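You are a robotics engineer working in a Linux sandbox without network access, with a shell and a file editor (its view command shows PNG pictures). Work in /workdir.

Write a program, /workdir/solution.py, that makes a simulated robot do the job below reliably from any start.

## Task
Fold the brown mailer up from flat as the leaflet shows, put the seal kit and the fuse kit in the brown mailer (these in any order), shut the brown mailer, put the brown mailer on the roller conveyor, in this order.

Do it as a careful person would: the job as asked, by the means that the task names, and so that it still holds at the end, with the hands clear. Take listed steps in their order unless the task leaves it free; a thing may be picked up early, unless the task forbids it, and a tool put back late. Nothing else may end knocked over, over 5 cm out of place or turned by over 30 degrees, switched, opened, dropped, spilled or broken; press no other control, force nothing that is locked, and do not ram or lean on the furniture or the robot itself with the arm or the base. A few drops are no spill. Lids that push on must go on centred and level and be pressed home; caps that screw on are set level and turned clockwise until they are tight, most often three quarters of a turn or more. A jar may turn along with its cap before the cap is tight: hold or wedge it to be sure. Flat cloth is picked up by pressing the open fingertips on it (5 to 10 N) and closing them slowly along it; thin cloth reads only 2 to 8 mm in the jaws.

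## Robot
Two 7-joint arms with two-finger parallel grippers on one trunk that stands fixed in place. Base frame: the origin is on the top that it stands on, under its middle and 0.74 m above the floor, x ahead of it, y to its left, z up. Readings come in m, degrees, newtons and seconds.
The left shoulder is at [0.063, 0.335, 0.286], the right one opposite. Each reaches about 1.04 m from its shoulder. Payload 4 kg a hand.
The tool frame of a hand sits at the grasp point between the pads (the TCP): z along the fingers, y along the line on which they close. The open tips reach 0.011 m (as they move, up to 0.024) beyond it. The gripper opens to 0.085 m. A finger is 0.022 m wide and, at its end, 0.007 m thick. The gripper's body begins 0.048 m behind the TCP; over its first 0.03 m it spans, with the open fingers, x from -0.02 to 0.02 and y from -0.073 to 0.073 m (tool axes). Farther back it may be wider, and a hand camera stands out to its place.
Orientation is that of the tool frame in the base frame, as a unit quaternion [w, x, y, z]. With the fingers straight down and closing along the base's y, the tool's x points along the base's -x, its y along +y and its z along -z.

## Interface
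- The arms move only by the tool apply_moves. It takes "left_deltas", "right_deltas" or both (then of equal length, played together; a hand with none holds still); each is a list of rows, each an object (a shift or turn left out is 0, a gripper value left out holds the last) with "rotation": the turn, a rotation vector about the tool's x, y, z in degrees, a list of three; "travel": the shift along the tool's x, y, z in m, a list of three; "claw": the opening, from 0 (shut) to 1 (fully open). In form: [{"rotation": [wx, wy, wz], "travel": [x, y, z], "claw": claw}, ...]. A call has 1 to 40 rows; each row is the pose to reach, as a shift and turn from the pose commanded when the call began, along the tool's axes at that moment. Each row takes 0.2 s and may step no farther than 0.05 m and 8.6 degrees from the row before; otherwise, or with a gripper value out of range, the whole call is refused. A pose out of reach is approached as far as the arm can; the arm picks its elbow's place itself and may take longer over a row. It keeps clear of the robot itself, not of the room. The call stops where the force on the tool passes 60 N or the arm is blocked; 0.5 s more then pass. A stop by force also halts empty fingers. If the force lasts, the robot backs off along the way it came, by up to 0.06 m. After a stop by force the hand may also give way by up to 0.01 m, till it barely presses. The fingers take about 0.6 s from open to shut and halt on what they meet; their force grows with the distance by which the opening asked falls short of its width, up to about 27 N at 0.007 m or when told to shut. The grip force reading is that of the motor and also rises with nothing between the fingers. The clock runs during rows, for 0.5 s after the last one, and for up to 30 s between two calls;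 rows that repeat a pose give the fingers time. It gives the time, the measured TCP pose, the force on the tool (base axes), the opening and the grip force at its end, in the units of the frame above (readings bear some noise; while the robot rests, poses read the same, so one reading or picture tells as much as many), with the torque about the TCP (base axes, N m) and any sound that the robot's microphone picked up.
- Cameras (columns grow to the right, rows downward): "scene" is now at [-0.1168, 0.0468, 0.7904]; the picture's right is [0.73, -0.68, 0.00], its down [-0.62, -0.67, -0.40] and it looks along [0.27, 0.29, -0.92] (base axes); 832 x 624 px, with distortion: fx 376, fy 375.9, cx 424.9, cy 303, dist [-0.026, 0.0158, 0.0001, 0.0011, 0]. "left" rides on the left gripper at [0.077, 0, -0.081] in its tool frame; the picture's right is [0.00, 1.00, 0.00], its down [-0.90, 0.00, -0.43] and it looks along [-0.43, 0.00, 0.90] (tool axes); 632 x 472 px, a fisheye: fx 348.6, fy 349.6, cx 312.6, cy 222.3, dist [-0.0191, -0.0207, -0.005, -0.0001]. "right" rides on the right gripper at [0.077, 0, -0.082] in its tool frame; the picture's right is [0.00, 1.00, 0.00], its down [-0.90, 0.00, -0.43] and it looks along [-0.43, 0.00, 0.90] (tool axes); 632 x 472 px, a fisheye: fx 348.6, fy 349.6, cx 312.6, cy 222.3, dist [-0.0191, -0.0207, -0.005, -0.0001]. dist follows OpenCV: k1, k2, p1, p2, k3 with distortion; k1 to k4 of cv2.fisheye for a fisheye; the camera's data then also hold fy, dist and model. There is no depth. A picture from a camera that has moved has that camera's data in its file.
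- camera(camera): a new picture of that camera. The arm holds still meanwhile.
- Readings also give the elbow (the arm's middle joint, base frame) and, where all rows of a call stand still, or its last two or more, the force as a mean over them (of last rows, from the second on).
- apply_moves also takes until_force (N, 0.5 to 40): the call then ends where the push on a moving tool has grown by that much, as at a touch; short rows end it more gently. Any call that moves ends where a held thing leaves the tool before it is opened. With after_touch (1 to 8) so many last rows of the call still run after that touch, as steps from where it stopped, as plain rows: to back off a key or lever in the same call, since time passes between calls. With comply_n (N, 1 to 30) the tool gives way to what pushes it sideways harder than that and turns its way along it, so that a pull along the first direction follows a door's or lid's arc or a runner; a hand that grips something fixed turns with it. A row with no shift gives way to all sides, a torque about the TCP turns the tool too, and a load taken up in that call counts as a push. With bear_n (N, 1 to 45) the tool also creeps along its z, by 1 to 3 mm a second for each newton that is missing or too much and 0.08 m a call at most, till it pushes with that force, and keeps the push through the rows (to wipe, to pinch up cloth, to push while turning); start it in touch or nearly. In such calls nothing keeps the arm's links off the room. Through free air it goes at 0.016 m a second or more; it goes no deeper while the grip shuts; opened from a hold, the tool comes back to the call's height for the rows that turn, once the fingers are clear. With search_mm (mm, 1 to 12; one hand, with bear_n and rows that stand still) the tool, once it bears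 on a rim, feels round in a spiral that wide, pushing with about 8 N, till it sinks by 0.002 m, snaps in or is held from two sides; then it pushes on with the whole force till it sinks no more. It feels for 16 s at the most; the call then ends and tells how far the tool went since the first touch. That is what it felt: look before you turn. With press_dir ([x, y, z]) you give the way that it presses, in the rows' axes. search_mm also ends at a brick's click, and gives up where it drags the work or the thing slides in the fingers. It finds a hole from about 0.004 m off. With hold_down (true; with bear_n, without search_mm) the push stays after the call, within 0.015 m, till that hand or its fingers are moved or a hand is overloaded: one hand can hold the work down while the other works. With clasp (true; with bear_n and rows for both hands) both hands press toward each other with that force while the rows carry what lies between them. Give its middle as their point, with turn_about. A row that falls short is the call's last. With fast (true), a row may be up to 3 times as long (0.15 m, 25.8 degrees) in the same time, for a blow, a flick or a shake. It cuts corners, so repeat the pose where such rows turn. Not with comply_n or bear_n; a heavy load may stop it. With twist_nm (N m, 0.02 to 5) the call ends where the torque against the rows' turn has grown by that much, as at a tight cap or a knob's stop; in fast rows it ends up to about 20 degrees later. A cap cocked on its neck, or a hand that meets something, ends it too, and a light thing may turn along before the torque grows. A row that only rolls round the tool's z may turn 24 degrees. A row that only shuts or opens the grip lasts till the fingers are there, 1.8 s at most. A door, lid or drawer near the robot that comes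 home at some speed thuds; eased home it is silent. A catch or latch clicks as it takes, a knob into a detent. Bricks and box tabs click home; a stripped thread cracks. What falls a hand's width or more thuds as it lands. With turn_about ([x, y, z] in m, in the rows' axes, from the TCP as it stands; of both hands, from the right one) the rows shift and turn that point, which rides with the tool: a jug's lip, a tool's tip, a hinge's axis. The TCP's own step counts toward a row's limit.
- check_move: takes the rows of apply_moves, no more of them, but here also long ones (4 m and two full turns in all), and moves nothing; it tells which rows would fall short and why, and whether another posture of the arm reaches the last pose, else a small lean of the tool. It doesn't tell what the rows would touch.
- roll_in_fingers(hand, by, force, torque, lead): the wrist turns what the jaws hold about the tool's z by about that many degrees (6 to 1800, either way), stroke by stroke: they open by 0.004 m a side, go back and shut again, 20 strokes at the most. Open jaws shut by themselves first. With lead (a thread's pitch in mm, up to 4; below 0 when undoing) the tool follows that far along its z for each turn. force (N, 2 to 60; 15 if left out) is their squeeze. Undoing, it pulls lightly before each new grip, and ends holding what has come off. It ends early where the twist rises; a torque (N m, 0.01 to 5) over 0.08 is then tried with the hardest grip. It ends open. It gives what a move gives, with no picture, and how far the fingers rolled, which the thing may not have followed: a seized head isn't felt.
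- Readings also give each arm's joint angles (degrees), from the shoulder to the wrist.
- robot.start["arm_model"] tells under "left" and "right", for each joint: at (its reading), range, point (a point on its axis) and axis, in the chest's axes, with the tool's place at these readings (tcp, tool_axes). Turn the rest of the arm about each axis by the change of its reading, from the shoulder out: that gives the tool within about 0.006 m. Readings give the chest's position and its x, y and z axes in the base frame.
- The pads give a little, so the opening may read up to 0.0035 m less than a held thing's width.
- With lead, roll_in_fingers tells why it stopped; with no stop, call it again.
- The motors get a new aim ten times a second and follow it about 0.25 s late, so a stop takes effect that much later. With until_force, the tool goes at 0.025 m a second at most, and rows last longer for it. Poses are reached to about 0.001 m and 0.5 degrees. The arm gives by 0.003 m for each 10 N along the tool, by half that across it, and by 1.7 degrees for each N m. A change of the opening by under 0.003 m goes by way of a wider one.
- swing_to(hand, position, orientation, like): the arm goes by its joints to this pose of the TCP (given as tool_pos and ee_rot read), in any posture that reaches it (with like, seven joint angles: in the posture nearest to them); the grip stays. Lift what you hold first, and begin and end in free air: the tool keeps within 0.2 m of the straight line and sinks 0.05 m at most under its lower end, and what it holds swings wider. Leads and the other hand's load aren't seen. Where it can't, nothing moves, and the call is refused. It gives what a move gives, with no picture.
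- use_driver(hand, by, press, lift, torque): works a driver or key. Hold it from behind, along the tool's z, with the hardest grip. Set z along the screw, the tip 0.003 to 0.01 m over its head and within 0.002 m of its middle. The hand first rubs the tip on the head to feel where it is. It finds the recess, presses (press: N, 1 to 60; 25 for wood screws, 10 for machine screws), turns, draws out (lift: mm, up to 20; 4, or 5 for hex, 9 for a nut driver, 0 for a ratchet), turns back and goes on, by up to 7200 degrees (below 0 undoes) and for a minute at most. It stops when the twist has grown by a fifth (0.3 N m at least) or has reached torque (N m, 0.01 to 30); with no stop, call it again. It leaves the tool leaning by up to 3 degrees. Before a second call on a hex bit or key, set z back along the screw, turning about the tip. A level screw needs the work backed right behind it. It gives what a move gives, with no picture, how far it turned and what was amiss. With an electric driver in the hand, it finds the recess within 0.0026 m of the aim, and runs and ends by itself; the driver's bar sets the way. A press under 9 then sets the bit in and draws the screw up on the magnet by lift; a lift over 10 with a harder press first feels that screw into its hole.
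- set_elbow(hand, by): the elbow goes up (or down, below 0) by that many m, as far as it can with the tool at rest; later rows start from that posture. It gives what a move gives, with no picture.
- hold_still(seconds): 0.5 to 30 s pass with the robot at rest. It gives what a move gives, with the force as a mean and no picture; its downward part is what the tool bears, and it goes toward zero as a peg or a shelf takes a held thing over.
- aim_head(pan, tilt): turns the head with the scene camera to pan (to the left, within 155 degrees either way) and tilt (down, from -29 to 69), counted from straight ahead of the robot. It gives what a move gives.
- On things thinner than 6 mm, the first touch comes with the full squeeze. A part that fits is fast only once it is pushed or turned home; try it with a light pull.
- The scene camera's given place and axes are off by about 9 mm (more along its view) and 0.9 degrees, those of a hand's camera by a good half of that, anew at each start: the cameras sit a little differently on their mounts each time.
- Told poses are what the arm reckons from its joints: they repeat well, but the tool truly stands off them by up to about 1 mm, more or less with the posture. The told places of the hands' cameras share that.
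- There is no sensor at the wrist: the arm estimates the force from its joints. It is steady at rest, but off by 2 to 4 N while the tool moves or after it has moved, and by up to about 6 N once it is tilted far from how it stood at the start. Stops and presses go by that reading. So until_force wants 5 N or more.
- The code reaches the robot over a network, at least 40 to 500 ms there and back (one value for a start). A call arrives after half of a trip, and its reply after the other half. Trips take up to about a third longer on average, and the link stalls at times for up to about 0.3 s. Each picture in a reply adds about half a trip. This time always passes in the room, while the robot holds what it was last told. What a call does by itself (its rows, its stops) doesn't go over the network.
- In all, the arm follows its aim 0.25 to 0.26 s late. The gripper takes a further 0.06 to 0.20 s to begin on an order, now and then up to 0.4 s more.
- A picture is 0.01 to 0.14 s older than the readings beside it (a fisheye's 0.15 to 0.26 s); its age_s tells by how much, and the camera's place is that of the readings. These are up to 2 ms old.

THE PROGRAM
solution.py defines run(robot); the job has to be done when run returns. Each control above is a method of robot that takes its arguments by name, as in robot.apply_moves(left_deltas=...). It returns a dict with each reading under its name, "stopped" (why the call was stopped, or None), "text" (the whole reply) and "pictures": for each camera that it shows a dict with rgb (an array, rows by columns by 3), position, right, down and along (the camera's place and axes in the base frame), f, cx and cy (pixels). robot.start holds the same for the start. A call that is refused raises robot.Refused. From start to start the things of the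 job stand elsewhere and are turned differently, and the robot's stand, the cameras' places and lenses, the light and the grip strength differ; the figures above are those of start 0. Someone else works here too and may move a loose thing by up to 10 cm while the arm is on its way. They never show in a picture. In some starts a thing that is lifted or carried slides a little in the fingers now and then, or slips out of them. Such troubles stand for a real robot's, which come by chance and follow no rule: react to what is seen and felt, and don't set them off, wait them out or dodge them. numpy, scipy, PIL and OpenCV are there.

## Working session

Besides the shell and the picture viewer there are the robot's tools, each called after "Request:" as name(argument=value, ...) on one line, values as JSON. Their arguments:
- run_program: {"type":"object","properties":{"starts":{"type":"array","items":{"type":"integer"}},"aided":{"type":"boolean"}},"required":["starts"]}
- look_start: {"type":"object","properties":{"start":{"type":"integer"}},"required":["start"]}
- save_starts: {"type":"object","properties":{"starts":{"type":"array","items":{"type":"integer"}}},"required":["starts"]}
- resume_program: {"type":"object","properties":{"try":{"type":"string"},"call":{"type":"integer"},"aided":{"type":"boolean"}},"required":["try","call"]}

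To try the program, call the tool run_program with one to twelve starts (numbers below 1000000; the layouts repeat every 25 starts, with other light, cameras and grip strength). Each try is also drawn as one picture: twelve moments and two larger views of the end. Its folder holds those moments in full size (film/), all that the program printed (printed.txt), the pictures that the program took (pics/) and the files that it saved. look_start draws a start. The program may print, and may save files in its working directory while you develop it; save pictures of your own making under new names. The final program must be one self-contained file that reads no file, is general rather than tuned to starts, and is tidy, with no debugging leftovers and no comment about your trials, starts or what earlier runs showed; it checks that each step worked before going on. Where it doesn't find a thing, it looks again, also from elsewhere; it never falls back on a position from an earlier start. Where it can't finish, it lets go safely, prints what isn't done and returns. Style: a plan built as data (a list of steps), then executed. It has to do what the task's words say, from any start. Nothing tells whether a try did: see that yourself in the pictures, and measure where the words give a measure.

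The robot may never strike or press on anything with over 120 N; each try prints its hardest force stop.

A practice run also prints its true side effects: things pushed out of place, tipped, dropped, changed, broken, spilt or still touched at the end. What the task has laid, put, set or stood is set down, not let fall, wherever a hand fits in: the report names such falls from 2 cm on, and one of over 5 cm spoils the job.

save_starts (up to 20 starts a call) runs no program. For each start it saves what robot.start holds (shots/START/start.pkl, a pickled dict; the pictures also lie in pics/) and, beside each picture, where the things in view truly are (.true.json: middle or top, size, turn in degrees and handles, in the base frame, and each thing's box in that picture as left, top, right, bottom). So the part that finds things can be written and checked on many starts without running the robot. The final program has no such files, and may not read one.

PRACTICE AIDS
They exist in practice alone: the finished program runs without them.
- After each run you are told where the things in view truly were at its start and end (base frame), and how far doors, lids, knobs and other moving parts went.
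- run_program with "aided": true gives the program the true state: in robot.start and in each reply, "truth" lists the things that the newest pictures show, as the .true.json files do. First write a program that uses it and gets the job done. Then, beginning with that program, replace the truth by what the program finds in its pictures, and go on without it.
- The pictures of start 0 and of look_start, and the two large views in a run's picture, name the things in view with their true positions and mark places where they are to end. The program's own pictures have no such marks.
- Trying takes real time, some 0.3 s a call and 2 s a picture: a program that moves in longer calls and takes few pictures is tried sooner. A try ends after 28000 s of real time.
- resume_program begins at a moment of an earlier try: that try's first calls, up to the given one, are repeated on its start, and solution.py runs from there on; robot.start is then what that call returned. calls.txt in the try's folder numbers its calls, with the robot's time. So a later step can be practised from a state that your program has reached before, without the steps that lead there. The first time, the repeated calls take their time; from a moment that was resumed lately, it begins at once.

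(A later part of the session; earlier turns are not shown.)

```bash
cd /workdir; ls; wc -l s/*.py; cat s/a_core.py
```

```text
__pycache__
pics
runs
s
shots
solution.py
start0
w
  316 s/a_core.py
   10 s/b_model.py
  356 s/c_fold.py
   97 s/d_pack.py
   38 s/dev.py
   87 s/exp.py
  904 total
"""Folds a mailer up from its flat blank, packs two kits in it, shuts it and sets it on the conveyor.

Lengths are in metres and angles in degrees. The mailer's frame has its origin under the middle of the
floor panel, x along its length and y toward the lid; `side` (+1 or -1) names the end at +x or -x.
"""
import itertools
from typing import NamedTuple

import cv2
import numpy as np
from scipy.optimize import least_squares
from scipy.spatial.transform import Rotation


class Trouble(Exception):
    """A step did not have its effect."""


def expect(condition, complaint):
    if not condition:
        raise Trouble(complaint)


# ---------------------------------------------------------------- geometry

X, Y, UP = np.eye(3)


def vec(*values):
    return np.array(values, float)


def unit(v):
    return np.asarray(v, float) / np.linalg.norm(v)


def turn(axis, angle):
    return Rotation.from_rotvec(unit(axis) * np.radians(angle)).as_matrix()


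def turn_between(a, b):
    """The rotation vector that takes the axes a to the axes b, in the axes a."""
    return np.degrees(Rotation.from_matrix(a.T @ b).as_rotvec())


def polar(angle, radius=1.0):
    return radius * vec(np.cos(np.radians(angle)), np.sin(np.radians(angle)))


def wrap(angle):
    return (angle + 180) % 360 - 180


def axes(fingers, camera):
    """Tool axes from the way the fingers point and the side that the camera is on."""
    z = unit(fingers)
    x = unit(camera - z * (camera @ z))
    return np.column_stack([x, np.cross(z, x), z])


class Frame(NamedTuple):
    """A place and heading on the table."""
    x: float
    y: float
    yaw: float

    @property
    def axes(self):
        return turn(UP, self.yaw)

    def point(self, *local):
        return vec(self.x, self.y, 0) + self.axes @ vec(*local)

    def way(self, *local):
        return self.axes @ vec(*local)

    def child(self, x, y, yaw=0.0):
        return Frame(*self.point(x, y, 0)[:2], self.yaw + yaw)

    def toward(self, other, part):
        return Frame(*(vec(*self) + part * vec(other.x - self.x, other.y - self.y, wrap(other.yaw - self.yaw))))

    def near(self, other, distance, angle):
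        return np.hypot(self.x - other.x, self.y - other.y) < distance and abs(wrap(self.yaw - other.yaw)) < angle

    def down(self, camera, lean_x=0.0, lean_y=0.0):
        """Tool axes with the fingers down, the camera toward `camera` and the wrist leaning toward x and y."""
        lean = Rotation.from_rotvec(np.radians([-lean_y, lean_x, 0])).as_matrix()
        return self.axes @ lean @ axes(-UP, camera)


# ---------------------------------------------------------------- the hands and arms

HANDS = ("left", "right")
OTHER = {"left": "right", "right": "left"}
SIGN = {"left": 1, "right": -1}
OPENING = 0.085
FINGER_HALF_WIDTH = 0.011
FINGER_THICKNESS = 0.007
UPPER_ARM, FOREARM, WRIST_TO_TCP = 0.4208, 0.3143, 0.3095
JOINT_LIMITS = vec(175, 126, 175, 145, 175, 117, 175)
SWING_HEIGHT = 0.30


class Pose(NamedTuple):
    p: np.ndarray
    axes: np.ndarray
    claw: float

    def shifted(self, shift):
        return self._replace(p=self.p + shift)

    def backed(self, distance):
        return self.shifted(-distance * self.axes[:, 2])

    def opened(self, claw):
        return self._replace(claw=claw)

    @property
    def tip(self):
        return self.p + self.axes[:, 2] * finger_reach(self.claw)


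def finger_reach(claw):
    """How far the fingertips stand beyond the TCP at this opening."""
    return np.sqrt(0.0575 ** 2 - (0.0426 * claw - 0.0056) ** 2) - 0.033


def tip_at(point, tool, claw, x=0.0, y=0.0):
    """The pose that brings the spot (x, y) of the plane through the fingertips to `point`."""
    return Pose(point - tool @ vec(x, y, finger_reach(claw)), tool, claw)


def shoulder(hand):
    return vec(0.06, 0.33 * SIGN[hand], 0.2857)


def posture(hand, pose):
    """Joint angles, elbow and wrist for a pose, with the elbow up; None where it is out of reach."""
    start, wrist = shoulder(hand), pose.p - pose.axes[:, 2] * WRIST_TO_TCP
    span = np.linalg.norm(wrist - start)
    if not UPPER_ARM - FOREARM < span < UPPER_ARM + FOREARM:
        return None
    line = (wrist - start) / span
    along = (UPPER_ARM ** 2 - FOREARM ** 2 + span ** 2) / (2 * span)
    elbow = start + line * along + unit(UP - line * line[2]) * np.sqrt(UPPER_ARM ** 2 - along ** 2)
    heading = np.degrees(np.arctan2(line[1], line[0]))
    link, angles = turn(UP, heading), [heading]
    upper, fore = link.T @ (elbow - start), link.T @ (wrist - elbow)
    raised, bent = np.degrees(np.arctan2(upper[0], upper[2])), np.degrees(np.arctan2(fore[0], fore[2]))
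    angles += [raised, 0, (bent - raised) % 360]
    link = link @ turn(Y, bent)
    z = link.T @ pose.axes[:, 2]
    angles += [np.degrees(np.arctan2(z[1], z[0])), np.degrees(np.arccos(np.clip(z[2], -1, 1)))]
    x = (link @ turn(UP, angles[4]) @ turn(Y, angles[5])).T @ -pose.axes[:, 0]
    angles.append(np.degrees(np.arctan2(x[1], x[0])))
    s = SIGN[hand]
    return vec(*angles) * vec(-s, 1, s, 1, s, 1, s), elbow, wrist


def arm_balls(hand, pose, elbow, wrist):
    """Balls (x, y, z, radius) that cover a hand and its arm."""
    jaw, knuckle = OPENING / 2 * pose.claw, 0.042 + 0.013 * pose.claw
    local = [(0, s * y, z, r) for s in (1, -1)
             for y, z, r in ((jaw + 0.004, 0.01, 0.012), (jaw + 0.015, -0.015, 0.016), (knuckle, -0.055, 0.021))]
    local += [(0, 0, -z, 0.043) for z in (0.09, 0.14, 0.2, 0.26)]
    local += [(0.083, 0, -0.093, 0.024), (-0.038, 0, -0.095, 0.02), (0.058, 0.018, -0.147, 0.034), (0.058, -0.018, -0.147, 0.034)]
    local = np.array(local)
    links = np.vstack([np.linspace(wrist, elbow, 6), np.linspace(elbow, shoulder(hand), 7)[1:5]])
    return np.vstack([np.column_stack([pose.p + local[:, :3] @ pose.axes.T, local[:, 3]]),
                      np.column_stack([links, np.full(len(links), 0.047)])])


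# Upright posts of the robot: x, y, radius, bottom, top.
POSTS = [(0, 0, 0.046, 0, 0.09), (-0.005, 0, 0.028, 0, 0.9), (0.04, 0, 0.028, 0.08, 0.1), (-0.07, 0, 0.032, 0, 0.03),
         (0.06, 0.33, 0.047, 0, 0.3), (0.06, -0.33, 0.047, 0, 0.3)]


def leeway(hand, pose):
    """The least room that a pose leaves to the robot's posts and to the joints' ends (2 mm a degree)."""
    found = posture(hand, pose)
    if found is None:
        return -1.0
    angles, elbow, wrist = found
    x, y, z, radius = arm_balls(hand, pose, elbow, wrist).T
    rooms = [0.002 * np.min(JOINT_LIMITS - abs(angles)), 0.002 * (angles[3] - 15)]
    for px, py, thick, bottom, top in POSTS:
        beside = np.hypot(x - px, y - py) - thick
        beyond = np.maximum(0, np.maximum(z - top, bottom - z))
        rooms.append(np.min(np.where(beyond > 0, np.hypot(np.maximum(beside, 0), beyond), beside) - radius))
    return min(rooms)


def path_leeway(hand, poses):
    """The least leeway along a path; none where a joint would have to wrap round."""
    least = min(leeway(hand, pose) for pose in poses)
    if least > -1 and np.abs(np.diff([posture(hand, pose)[0] for pose in poses], axis=0)).max() > 150:
        return -0.5
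    return least


class Arms:
    """Moves the hands through poses given in the base frame and keeps the latest readings."""

    def __init__(self, robot):
        self.robot, self.reading, self.sounds, self.aim = robot, dict(robot.start), "", {}
        for hand in HANDS:
            self.aim[hand] = self.measured(hand, min(1.0, self.width(hand) / OPENING))

    def note(self, reply):
        self.reading.update(reply)
        self.sounds += str(reply.get("heard") or "")
        return reply.get("stopped")

    def measured(self, hand, claw=None):
        w, x, y, z = self.reading[hand + "_ee_rot"]
        return Pose(vec(*self.reading[hand + "_tool_pos"]), Rotation.from_quat([x, y, z, w]).as_matrix(),
                    self.aim[hand].claw if claw is None else claw)

    def width(self, hand):
        return self.reading[hand + "_width"]

    def force(self, hand):
        return vec(*self.reading[hand + "_force"])

    def rows(self, hand, poses, step=0.03, twist=7.0):
        """The poses with as many between them as keep each row within `step` and `twist`."""
        rows, last = [], self.aim[hand]
        for pose in poses:
            spin = turn_between(last.axes, pose.axes)
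            count = max(1, int(np.ceil(max(np.linalg.norm(pose.p - last.p) / step, np.linalg.norm(spin) / twist))))
            rows += [Pose(last.p + t * (pose.p - last.p), last.axes @ Rotation.from_rotvec(np.radians(t * spin)).as_matrix(),
                          last.claw + t * (pose.claw - last.claw)) for t in np.arange(1, count + 1) / count]
            last = pose
        return rows

    def deltas(self, hand, rows):
        start = self.aim[hand]
        return [{"travel": (start.axes.T @ (row.p - start.p)).tolist(), "rotation": turn_between(start.axes, row.axes).tolist(),
                 "claw": float(np.clip(row.claw, 0, 1))} for row in rows]

    def play(self, paths, **options):
        """Runs rows for one hand or both; returns why they were stopped, if they were."""
        count = max(map(len, paths.values()))
        for first in range(0, count, 40):
            part = {hand: (rows + rows[-1:] * count)[first:min(count, first + 40)] for hand, rows in paths.items()}
            stopped = self.note(self.robot.apply_moves(**{hand + "_deltas": self.deltas(hand, rows) for hand, rows in part.items()}, **options))
            for hand, rows in part.items():
                fell_short = np.linalg.norm(self.measured(hand).p - rows[-1].p) > 0.03
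                self.aim[hand] = self.measured(hand, rows[-1].claw) if stopped or fell_short or "bear_n" in options else rows[-1]
            if stopped:
                return stopped
        return None

    def move(self, hand, *poses, step=0.03, twist=7.0, pause=0):
        """Goes through the poses, and on from there where a flap that slid off the fingers ended the call."""
        poses += poses[-1:] * pause
        for _ in range(4):
            rows = self.rows(hand, poses, step, twist)
            stopped = self.play({hand: rows})
            if not stopped:
                break
            expect("left the tool" in stopped, f"the {hand} hand was stopped: {stopped}")
            poses = tuple(rows[int(np.argmin([np.linalg.norm(row.p - self.aim[hand].p) for row in rows])):])
        expect(np.linalg.norm(self.aim[hand].p - poses[-1].p) < 0.005, f"the {hand} hand did not get where it was sent")

    def feel(self, hand, pose, force=6, step=0.002):
        """Moves slowly toward a pose; tells whether something was touched on the way."""
        return bool(self.play({hand: self.rows(hand, [pose], step)}, until_force=force))

    def bear(self, hand, force):
        """Presses down with a hand and leaves it pressing."""
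        pose = self.aim[hand]
        self.play({hand: [pose] * 5}, bear_n=force, hold_down=True, press_dir=(pose.axes.T @ -UP).tolist())

    def settle(self, hand):
        """Takes the measured pose for the commanded one and returns to the aim, so that no drift is left."""
        goal = self.aim[hand]
        self.move(hand, goal, goal)
        self.aim[hand] = self.measured(hand)
        self.move(hand, goal, goal)

    def wait(self, seconds):
        self.note(self.robot.hold_still(seconds=seconds))

    @staticmethod
    def overhead(hand, pose):
        """A pose above the given one, high enough to swing from and within the arm's reach."""
        pose = pose.shifted(UP * max(0, SWING_HEIGHT - pose.tip[2]))
        while np.linalg.norm((pose.p - shoulder(OTHER[hand]))[:2]) < 0.22:
            pose = pose.shifted(0.01 * unit(vec(1, SIGN[hand], 0)))
        while np.linalg.norm(pose.backed(WRIST_TO_TCP).p - shoulder(hand)) > UPPER_ARM + FOREARM - 0.02:
            pose = pose.shifted(0.01 * unit((shoulder(hand) - pose.p) * vec(1, 1, 0)))
        return pose

    def travel(self, hand, goal):
        """Goes up, over by the joints, which puts the elbow up again, and down to the goal."""
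        start, end = self.overhead(hand, self.aim[hand]), self.overhead(hand, goal)
        self.move(hand, start.opened(goal.claw) if self.aim[hand].tip[2] > 0.2 else start, step=0.045)
        x, y, z, w = Rotation.from_matrix(end.axes).as_quat()
        like = np.clip(posture(hand, end)[0], 2 - JOINT_LIMITS, JOINT_LIMITS - 2)
        try:
            stopped = self.note(self.robot.swing_to(hand=hand, position=end.p.tolist(), orientation=[w, x, y, z], like=like.tolist()))
            self.aim[hand] = self.measured(hand)
            expect(not stopped, f"the {hand} arm was stopped: {stopped}")
        except self.robot.Refused:
            print('swing refused', hand, end.p)
            expect(path_leeway(hand, [self.aim[hand]] + self.rows(hand, [end])) > 0, f"the {hand} arm found no way")
        self.move(hand, end, goal, step=0.045)

    def rest(self, hand, heading=25):
        """Takes a hand out of the way, with its arm turned by `heading` to its own side."""
        out = Frame(*shoulder(hand)[:2], heading * SIGN[hand])
        goal = Pose(out.point(0.34, 0, 0.34), out.down(X), self.aim[hand].claw)
        if np.linalg.norm(self.aim[hand].p - goal.p) > 0.02:
            self.travel(hand, goal)
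```

```bash
cd /workdir; cat s/b_model.py s/c_fold.py
```

```text
# ---------------------------------------------------------------- the mailer

CARD = 0.003
FLOOR_X, FLOOR_Y = 0.088, 0.054
WALL, LID, TUCK = 0.0585, 0.1048, 0.052
SIDE_WALL, RIM, INNER_WALL = 0.059, 0.0067, 0.0558
EAR_X, WING_X = 0.085, 0.0765
DOUBLE_WALL = 0.0097


# ---------------------------------------------------------------- folding

# Card keeps about 0.6 of a fold that is held for a while, so each crease is taken well beyond its place.
CREASE_SECONDS = 15
ROLL_Y = -0.015
LEDGE_CLAW = 0.55
LEDGE_OFFSET = OPENING / 2 * LEDGE_CLAW + FINGER_THICKNESS / 2


def on_panel(lengths, angles):
    """Reach, height and slope at the end of a chain of panels, on the outer face of the last one."""
    slopes = np.cumsum(angles)
    reach, height = sum(polar(slope, length) for length, slope in zip(lengths, slopes))
    down, out = polar(slopes[-1], CARD / 2)
    return reach + out, CARD / 2 + height - down, slopes[-1]


def press_down(arms, hand, point, tool, claw, force=35):
    """Sets the fingertips on a point of the mailer and leaves them pressing there."""
    above = tip_at(point + 0.009 * UP, tool, claw)
    arms.travel(hand, above.backed(0.1))
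    arms.move(hand, above.backed(0.07))
    touched_early = arms.feel(hand, above, 8)
    expect(not touched_early and arms.feel(hand, above.shifted(-0.022 * UP)), "the holding hand did not land where it should")
    arms.bear(hand, force)


def let_go(arms, hand):
    """Takes a pressing hand off the mailer."""
    pose = arms.measured(hand).shifted(0.015 * UP)
    arms.move(hand, pose, pose)
    arms.aim[hand] = arms.measured(hand)
    arms.move(hand, pose.backed(0.11))


class Flap:
    """A flat flap that one hand lifts off the table: it lies along -y of `hinge` and is `length` long.

    The first finger to touch it is the one toward `first` times x of `hinge`.
    """

    def __init__(self, arms, hand, hinge, length, first=1):
        self.arms, self.hand, self.hinge, self.length, self.first = arms, hand, hinge, length, first
        self.tool = hinge.down(-Y)

    def finger(self, which, reach, height, lean=0.0, roll=0.0, yaw=0.0):
        """The pose that has the leading edge of a fingertip (first +1, second -1, 0 between them) at this spot."""
        across, offset = self.hinge.way(1, 0, 0), which * self.first * LEDGE_OFFSET
        tool = turn(across, lean) @ turn(self.hinge.way(0, -1, 0), self.first * roll) @ turn(UP, self.first * yaw) @ self.tool
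        return tip_at(self.hinge.point(offset, -reach, height), tool, LEDGE_CLAW,
                      -FINGER_HALF_WIDTH, offset * np.sign(self.tool[:, 1] @ across))

    def get_under(self):
        """One fingertip pushes on the cut edge and raises it by friction; the other slips in below."""
        arms, hand, edge = self.arms, self.hand, self.length
        arms.travel(hand, self.finger(1, edge + 0.008, 0.08, yaw=6))
        arms.move(hand, self.finger(1, edge + 0.008, 0.006, yaw=6))
        arms.settle(hand)
        for _ in range(2):
            arms.feel(hand, self.finger(1, edge + 0.008, -0.003, yaw=6), 5)
            low = max(arms.measured(hand).tip[2], -0.001) + 0.0005
            if low < 0.0017:
                break
        expect(low < 0.0027, "the fingers came down on the flap, not beside it")
        beside = self.finger(1, edge + 0.008, low, yaw=6)
        arms.move(hand, beside, beside)
        met = arms.feel(hand, self.finger(1, edge - 0.007, low, yaw=6), 5, step=0.001)
        expect(met, "the fingers did not meet the edge of the flap")
        self.hinge = self.hinge.child(0, (arms.measured(hand).p - beside.p) @ self.hinge.way(0, 1, 0) - 0.006)
        print('edge: low %.4f' % low, self.hinge)
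        edge -= 0.0038
        arms.move(hand, self.finger(1, edge, low, yaw=6), step=0.003, pause=1)
        arms.move(hand, self.finger(1, edge, low + 0.0095, roll=9, yaw=6), self.finger(1, edge, low + 0.0095, roll=9),
                  self.finger(-1, edge, low + 0.001, roll=9, yaw=-6), step=0.002, twist=2)

    def lifting(self, reach, height, lean, progress, depth):
        """A pose with the second finger `depth` under the edge; the hand comes square as `progress` goes to 1."""
        left = 1 - min(1.0, progress)
        pose = self.finger(-1, reach - 0.003 * left, height, lean, 9 * left, -6 * left)
        return pose.backed(-depth)


def front_wall_hold(box):
    return box.point(0, 0.025, CARD), box.down(Y, 0, 11), 1.0


def front_wall_room(box, hand):
    """The leeway that both arms and the ears have if this hand raises the front wall here."""
    flap = Flap(None, hand, box.child(0, -FLOOR_Y), WALL)
    poses = [flap.finger(1, WALL + 0.008, 0, yaw=6), flap.finger(-1, WALL, 0, roll=9, yaw=-6),
             flap.finger(0, 0.03, 0.05, lean=22), flap.finger(0, -0.043, 0.02, lean=22)]
    ears = np.array([box.point(x, y, 0) for x in (-0.133, -0.1, 0.1, 0.133) for y in (-0.11, -0.08, -0.05, -0.02, 0)])
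    free = min(np.hypot(ears[:, 0] - x, ears[:, 1] - y).min() - radius for x, y, radius, _, _ in POSTS)
    return min(free, leeway(OTHER[hand], tip_at(*front_wall_hold(box))), *(leeway(hand, pose) for pose in poses))


def raise_front_wall(arms, box, hand):
    flap = Flap(arms, hand, box.child(0, -FLOOR_Y), WALL)
    flap.get_under()
    arms.move(hand, *[flap.lifting(*(polar(a, WALL) + vec(0, CARD / 2)), min(22, 0.6 * (a - 10)), (a - 10) / 30, 0.009)
                      for a in range(20, 71, 10)], step=0.004, twist=3)

    def pushing(angle):
        return flap.finger(0, *on_panel([0.047], [angle])[:2], lean=22)

    arms.move(hand, *map(pushing, np.linspace(80, 157, 12)))
    arms.wait(CREASE_SECONDS)
    arms.move(hand, *map(pushing, np.linspace(150, 70, 8)), pushing(70).shifted(0.08 * UP))


def raise_back_wall(arms, box, hand):
    """Lifts the wall by the far end of the lid, lets it sink back, and then folds it over from low behind."""
    flap = Flap(arms, hand, box.child(0, FLOOR_Y, 180), WALL + LID + TUCK - 0.0003)
    flap.get_under()

    def lifting(angle, depth):
        reach, height, slope = on_panel((WALL, LID, TUCK), (angle, min(0.42 * angle, 13), min(0.12 * angle, 3)))
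        lean = min(1.2 * slope, 35)
        if slope < 90 - lean:
            return flap.lifting(reach, height + CARD / 2, lean, slope / 16, depth)
        return flap.lifting(*(vec(reach, height) - polar(slope, depth)), lean, 1, 0)

    arms.move(hand, *[lifting(a, 0.011 + 0.0001 * a) for a in (4, 8, 12, 16, 20, 25, 30, 35, *np.linspace(40, 98, 9))], step=0.02, twist=3)
    arms.move(hand, *[lifting(a, 0.02) for a in np.linspace(90, 20, 8)])

    def pushing(angle, radius=0.046):
        reach, height, _ = on_panel([radius], [angle])
        tool = turn(flap.hinge.way(1, 0, 0), np.interp(angle, (60, 150), (43, 35))) @ flap.tool
        return tip_at(flap.hinge.point(0, -reach, height), tool, 0, -FINGER_HALF_WIDTH)

    arms.move(hand, pushing(20, 0.22), pushing(7, 0.17), pushing(28), step=0.015)
    arms.move(hand, *map(pushing, np.linspace(32, 166, 28)))
    arms.wait(CREASE_SECONDS)
    arms.move(hand, *map(pushing, np.linspace(160, 55, 10)), pushing(25, 0.06), pushing(8, 0.17), pushing(15, 0.25), pushing(40, 0.31))


def fold_ears(arms, box, hand, side):
    """Swings the two ears of one end inward, pushing low down with the shut fingers."""
    def at(x, y, z):
        return tip_at(box.point(side * x, y, z), box.down(-Y, side * 44, np.interp(y, (-0.06, 0.02), (10, 0))), 0)

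    def pushing(wall, angle):
        cos, sin = polar(angle)
        off = CARD / 2 + 0.005 * abs(sin) + FINGER_HALF_WIDTH * abs(cos)
        return at(EAR_X + 0.039 * cos + off * sin, wall * (FLOOR_Y - 0.039 * sin + off * cos), 0.009)

    arms.travel(hand, at(0.15, -0.04, 0.1))
    for wall in (-1, 1):
        arms.move(hand, at(0.152, wall * 0.06, 0.02), at(0.15, wall * 0.106, 0.015), at(0.117, wall * 0.106, 0.009))
        arms.move(hand, *[pushing(wall, a) for a in np.linspace(-20, 155, 22)], pause=15)
        arms.move(hand, *[pushing(wall, a) for a in np.linspace(155, 70, 8)], at(0.14, 0, 0.02))
    arms.move(hand, at(0.15, 0, 0.1))


def raise_side(arms, box, hand, side):
    """Stands the outer wall up against the ears and breaks the two creases at its top."""
    length = SIDE_WALL + RIM + INNER_WALL + 0.002
    flap = Flap(arms, hand, box.child(side * FLOOR_X, 0, 90 * side), length, -side)
    flap.get_under()
    arms.move(hand, *[flap.lifting(*(polar(a, length) + vec(0, CARD / 2)), min(a / 2, 15), a / 20, 0.012)
                      for a in (8, 12, 16, 20, 30, 40, 50, 60, 70)], step=0.008, twist=3)
    folds = ((80, 0, 0.047), (90, 0, 0.047), (93, 10, 0.047), (93, 25, 0.047), (93, 45, 0.047), (93, 60, 0.04),
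             (93, 70, 0.03), (93, 80, 0.022), (93, 90, 0.018))
    arms.move(hand, *[flap.finger(0, *on_panel((SIDE_WALL, RIM, out), (wall, top / 2, top / 2))[:2], lean=15)
                      for wall, top, out in folds], step=0.005, pause=2)
    pose = arms.aim[hand]
    arms.move(hand, *[pose.shifted(box.way(side * x, 0, z)) for x, z in ((0, 0.04), (0.03, 0.06), (0.09, 0.06))], step=0.01)


def roll_side(arms, box, hand, side):
    """With the jaws astride the wall, combs the inner wall down and pinches it against the outer one."""
    outside = FLOOR_X + CARD / 2

    def astride(x, z, lean, gap, back=0.0):
        tool = box.down(Y, lean * side)
        inner = np.sign(tool[:, 1] @ box.way(-side, 0, 0))
        return tip_at(box.point(side * x, ROLL_Y, z), tool, gap / OPENING, 0, inner * (gap / 2 + back))

    def folding(wall, top, out, clear=0.0):
        reach, height, slope = on_panel((SIDE_WALL, RIM, out), (wall, top / 2, top / 2))
        return astride(FLOOR_X + reach + clear, height + clear, 15, 0.06, np.interp(slope, (150, 180), (FINGER_THICKNESS, 0)))

    arms.sounds = ""
    arms.travel(hand, folding(45, 50, 0.04, 0.04))
    arms.move(hand, folding(45, 50, 0.04), folding(60, 60, 0.04), folding(75, 70, 0.035), folding(88, 80, 0.03), step=0.008)
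    comb = ((0.06, 0.064, 15, 0.105), (0.062, 0.06, 14, 0.094), (0.062, 0.054, 9, 0.09), (0.06, 0.044, 4, outside),
            (0.059, 0.034, 0, outside), (0.058, 0.014, 0, outside))
    arms.move(hand, *[astride(x, z, lean, outer - x) for x, z, lean, outer in comb], step=0.003)
    for z, gap in ((0.015, 0.024), (0.016, 0.016), (0.017, 0.008), (0.018, 0)):
        held = max(min(gap + 0.004, arms.width(hand)), DOUBLE_WALL)
        arms.move(hand, astride(outside - held, z, 0, held).opened(gap / OPENING), step=0.003, pause=2)
    expect(0.007 < arms.width(hand) < 0.013, "the inner wall did not come down against the outer one")


def latch_side(arms, box, hand, side):
    """Strokes the pinched inner wall down, and presses on its rim, till the tabs click into the floor."""
    tool = box.down(Y)

    def astride(z, gap):
        return tip_at(box.point(side * (FLOOR_X + CARD / 2 - DOUBLE_WALL / 2), ROLL_Y, z), tool, DOUBLE_WALL / OPENING).opened(gap / OPENING)

    def on_rim(z):
        return tip_at(box.point(side * 0.079, ROLL_Y, z), tool, 0)

    for _ in range(3):
        arms.move(hand, astride(0.009, 0), step=0.002, pause=2)
        arms.move(hand, astride(0.009, 0.005), astride(0.007, 0.005), astride(0.007, 0.008), step=0.001, pause=3)
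        DEBUG('stroke', hand)
        arms.move(hand, astride(0.012, 0.03), pause=2)
        arms.move(hand, astride(0.085, 0.03))
        arms.move(hand, on_rim(0.085), pause=2)
        arms.move(hand, on_rim(0.066), on_rim(0.053), step=0.003, pause=2)
        DEBUG('rim', hand)
        arms.move(hand, on_rim(0.085))
        if arms.sounds.count("click") >= 2:
            return
        arms.move(hand, astride(0.085, 0.05), pause=1)
        arms.move(hand, astride(0.018, 0.05), astride(0.018, 0), pause=4)
    raise Trouble("the tabs did not click home")


def slide(arms, box, stops):
    """Takes the front wall between the fingers of the hand that is best placed and slides the mailer through the stops."""
    def pinching(grip, frame, z=0.03, claw=0.0):
        _, along, camera, lean = grip
        tool = frame.down(camera * X, lean, -1)
        return tip_at(frame.point(along, -FLOOR_Y - 0.0005, 0.03), tool, claw).backed((z - 0.03) / -tool[2, 2])

    frames = [a.toward(b, t) for a, b in zip([box] + stops, stops) for t in np.linspace(0, 1, 12)]
    grip = max(itertools.product(HANDS, (-0.05, -0.025, 0.025, 0.05), (1, -1), (0, -12, 12)),
               key=lambda g: path_leeway(g[0], [pinching(g, f, claw=0.4) for f in frames]) - abs(g[3]) / 4000)
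    hand = grip[0]
    arms.rest(OTHER[hand])
    arms.travel(hand, pinching(grip, box, 0.09, 0.4))
    arms.move(hand, pinching(grip, box, claw=0.4))
    arms.move(hand, pinching(grip, box), pause=3)
    expect(0.001 < arms.width(hand) < 0.005, "the front wall is not between the fingers")
    arms.move(hand, *[pinching(grip, f) for f in frames], step=0.012, twist=4)
    arms.move(hand, pinching(grip, stops[-1], claw=0.4), pause=2)
    arms.move(hand, pinching(grip, stops[-1], 0.11, 0.4))
    return hand


class Lid(NamedTuple):
    """The lid's axes when it is `angle` forward of upright: across it, off its inner face, and along it."""
    box: Frame
    angle: float

    def way(self, across, off, along):
        return self.box.axes @ turn(X, self.angle) @ vec(across, -off, along)

    def point(self, across, off, along):
        return self.box.point(0, FLOOR_Y + 0.001, CARD / 2 + WALL) + self.way(across, off, along)


def from_side(lid, side, out, off, along, gap, back=0.0):
    """The pose astride an end of the lid, with a spot of the fingertip before it, `back` behind its pad, at this place.

    `out` counts from the wing's crease, `off` from the lid's middle plane and `along` from the lid's own crease.
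    """
    cos, sin = polar(35)
    tool = axes(-lid.way(side * cos, 0, sin), lid.way(side * sin, 0, -cos))
    front = np.sign(tool[:, 1] @ lid.way(0, 1, 0))
    return tip_at(lid.point(side * (WING_X + out), off, along), tool, gap / OPENING, -FINGER_HALF_WIDTH, front * (gap / 2 + back))


def crease_wing(arms, lid, hand, side):
    """One finger swings the wing round, allowing for the lid's give; then the jaws press it back toward the lid."""
    def pose(out, off, gap, back=0.0, give=0.0):
        return from_side(lid._replace(angle=lid.angle + give), side, out, off, 0.042, gap, back)

    def swinging(angle):
        out, off = polar(angle, np.interp(angle, (0, 100), (0.038, 0.032))) + polar(angle - 90, CARD / 2)
        return pose(out, off, np.interp(angle, (0, 90), (0.005, 0.06)), np.interp(angle, (60, 120), (FINGER_THICKNESS, 0)),
                    np.interp(angle, (0, 30, 60, 90, 130), (10, 20, 22, 14, 5)))

    arms.travel(hand, pose(0.11, -0.026, 0.005))
    arms.move(hand, pose(0.038, -0.026, 0.005), step=0.015)
    for a in (30, 60, 90):
        arms.move(hand, *map(swinging, np.linspace(a - 30, a, 6)), step=0.005)
        DEBUG('wing %d' % a, hand)
    arms.move(hand, *map(swinging, np.linspace(90, 135, 8)), pose(-0.033, 0.02, 0.03), step=0.005)
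    arms.move(hand, pose(-0.033, 0.0105, 0.012), step=0.003, pause=20)
    DEBUG('wing shut', hand)
    arms.move(hand, pose(-0.033, 0.06, 0.08), step=0.006, pause=2)
    arms.move(hand, pose(0.06, 0.06, 0.08), step=0.015)


def crease_tuck(arms, lid, hand, side):
    """While the other hand pinches the lid by one end, the shut fingers swing the tuck flap round."""
    holder, tool = OTHER[hand], lid.box.down(Y, 0, 20)

    def astride(out, gap):
        return from_side(lid, side, out, gap / 2, 0.062, gap)

    def swinging(angle, radius=0.04):
        out, off = polar(angle, radius) + polar(angle - 90, CARD / 2)
        return tip_at(lid.point(side * 0.025, off, LID + out), tool, 0, np.interp(angle, (70, 110), (-FINGER_HALF_WIDTH, FINGER_HALF_WIDTH)))

    arms.travel(holder, astride(0.08, 0.05))
    arms.move(holder, astride(-0.019, 0.05), step=0.015)
    arms.move(holder, astride(-0.019, CARD).opened(0), pause=4)
    expect(0.001 < arms.width(holder) < 0.005, "the lid is not between the fingers")
    DEBUG('lid held', holder)
    arms.travel(hand, swinging(-15, 0.09))
    arms.move(hand, swinging(-25), step=0.015)
    for a in (45, 90, 132):
        arms.move(hand, *map(swinging, np.linspace(a - 42, a, 7)), step=0.005)
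        DEBUG('tuck %d' % a, hand, holder)
    arms.move(hand, swinging(132), pause=12)
    arms.move(hand, *map(swinging, np.linspace(125, 50, 8)), swinging(30, 0.09))
    arms.move(holder, astride(-0.019, 0.04), pause=2)
    arms.move(holder, astride(0.08, 0.04), step=0.015)


def shut_lid(arms, lid, hand, side):
    """One finger pushes the lid over while the other keeps the tuck flap inside the front wall."""
    box, across = lid.box, -side * 0.012

    def jaws(lean):
        tool = box.down(-side * X, 0, lean)
        return tool, np.sign(tool[:, 1] @ box.way(0, 1, 0))

    def pushing(angle, along, gap=OPENING):
        tool, rear = jaws(np.clip(-angle, 0, 25))
        return tip_at(Lid(box, angle).point(across, -CARD / 2, along), tool, gap / OPENING, 0, rear * gap / 2)

    def tucking(angle, tuck, radius, lean):
        now, (tool, rear) = Lid(box, angle), jaws(lean)
        out, off = polar(tuck, radius) + polar(tuck - 90, CARD / 2)
        gap = (off + CARD / 2) / (rear * tool[:, 1] @ now.way(0, -1, 0))
        return tip_at(now.point(across, off, LID + out), tool, gap / OPENING, 0, -rear * gap / 2)

    behind = pushing(lid.angle - 14, 0.088)
    arms.travel(hand, behind.backed(0.09))
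    arms.move(hand, behind)
    arms.move(hand, *[pushing(a, 0.088) for a in np.linspace(lid.angle - 14, 56, 22)], step=0.008)
    DEBUG('lid 56', hand)
    arms.move(hand, pushing(56, 0.088, 0.05), pause=1)
    for fold in ((56, 55, 0.034, 0), (57, 75, 0.034, 0), (58, 95, 0.033, -3), (58, 114, 0.031, -5), (63, 112, 0.029, -5), (69, 106, 0.026, -5)):
        arms.move(hand, tucking(*fold), step=0.003, pause=2)
        DEBUG('tuck %s' % (fold,), hand)
    for angle, along, gap in ((70, 0.05, 0.075), (78, 0.07, 0.06), (86, 0.075, 0.052), (92, 0.075, 0.052)):
        arms.move(hand, pushing(angle, along, gap), step=0.004, pause=1)
        DEBUG('lid %d' % angle, hand)
    arms.wait(10)
    arms.move(hand, arms.aim[hand].shifted(0.06 * UP), step=0.01)
    DEBUG('lid free', hand)
    above = tip_at(box.point(across, -0.038, 0.11), jaws(0)[0], 0)
    arms.move(hand, above, pause=2)
    arms.feel(hand, above.shifted(-0.056 * UP), 10)
    DEBUG('lid pressed', hand, OTHER[hand])
    arms.wait(5)
    arms.move(hand, above, step=0.01)
```

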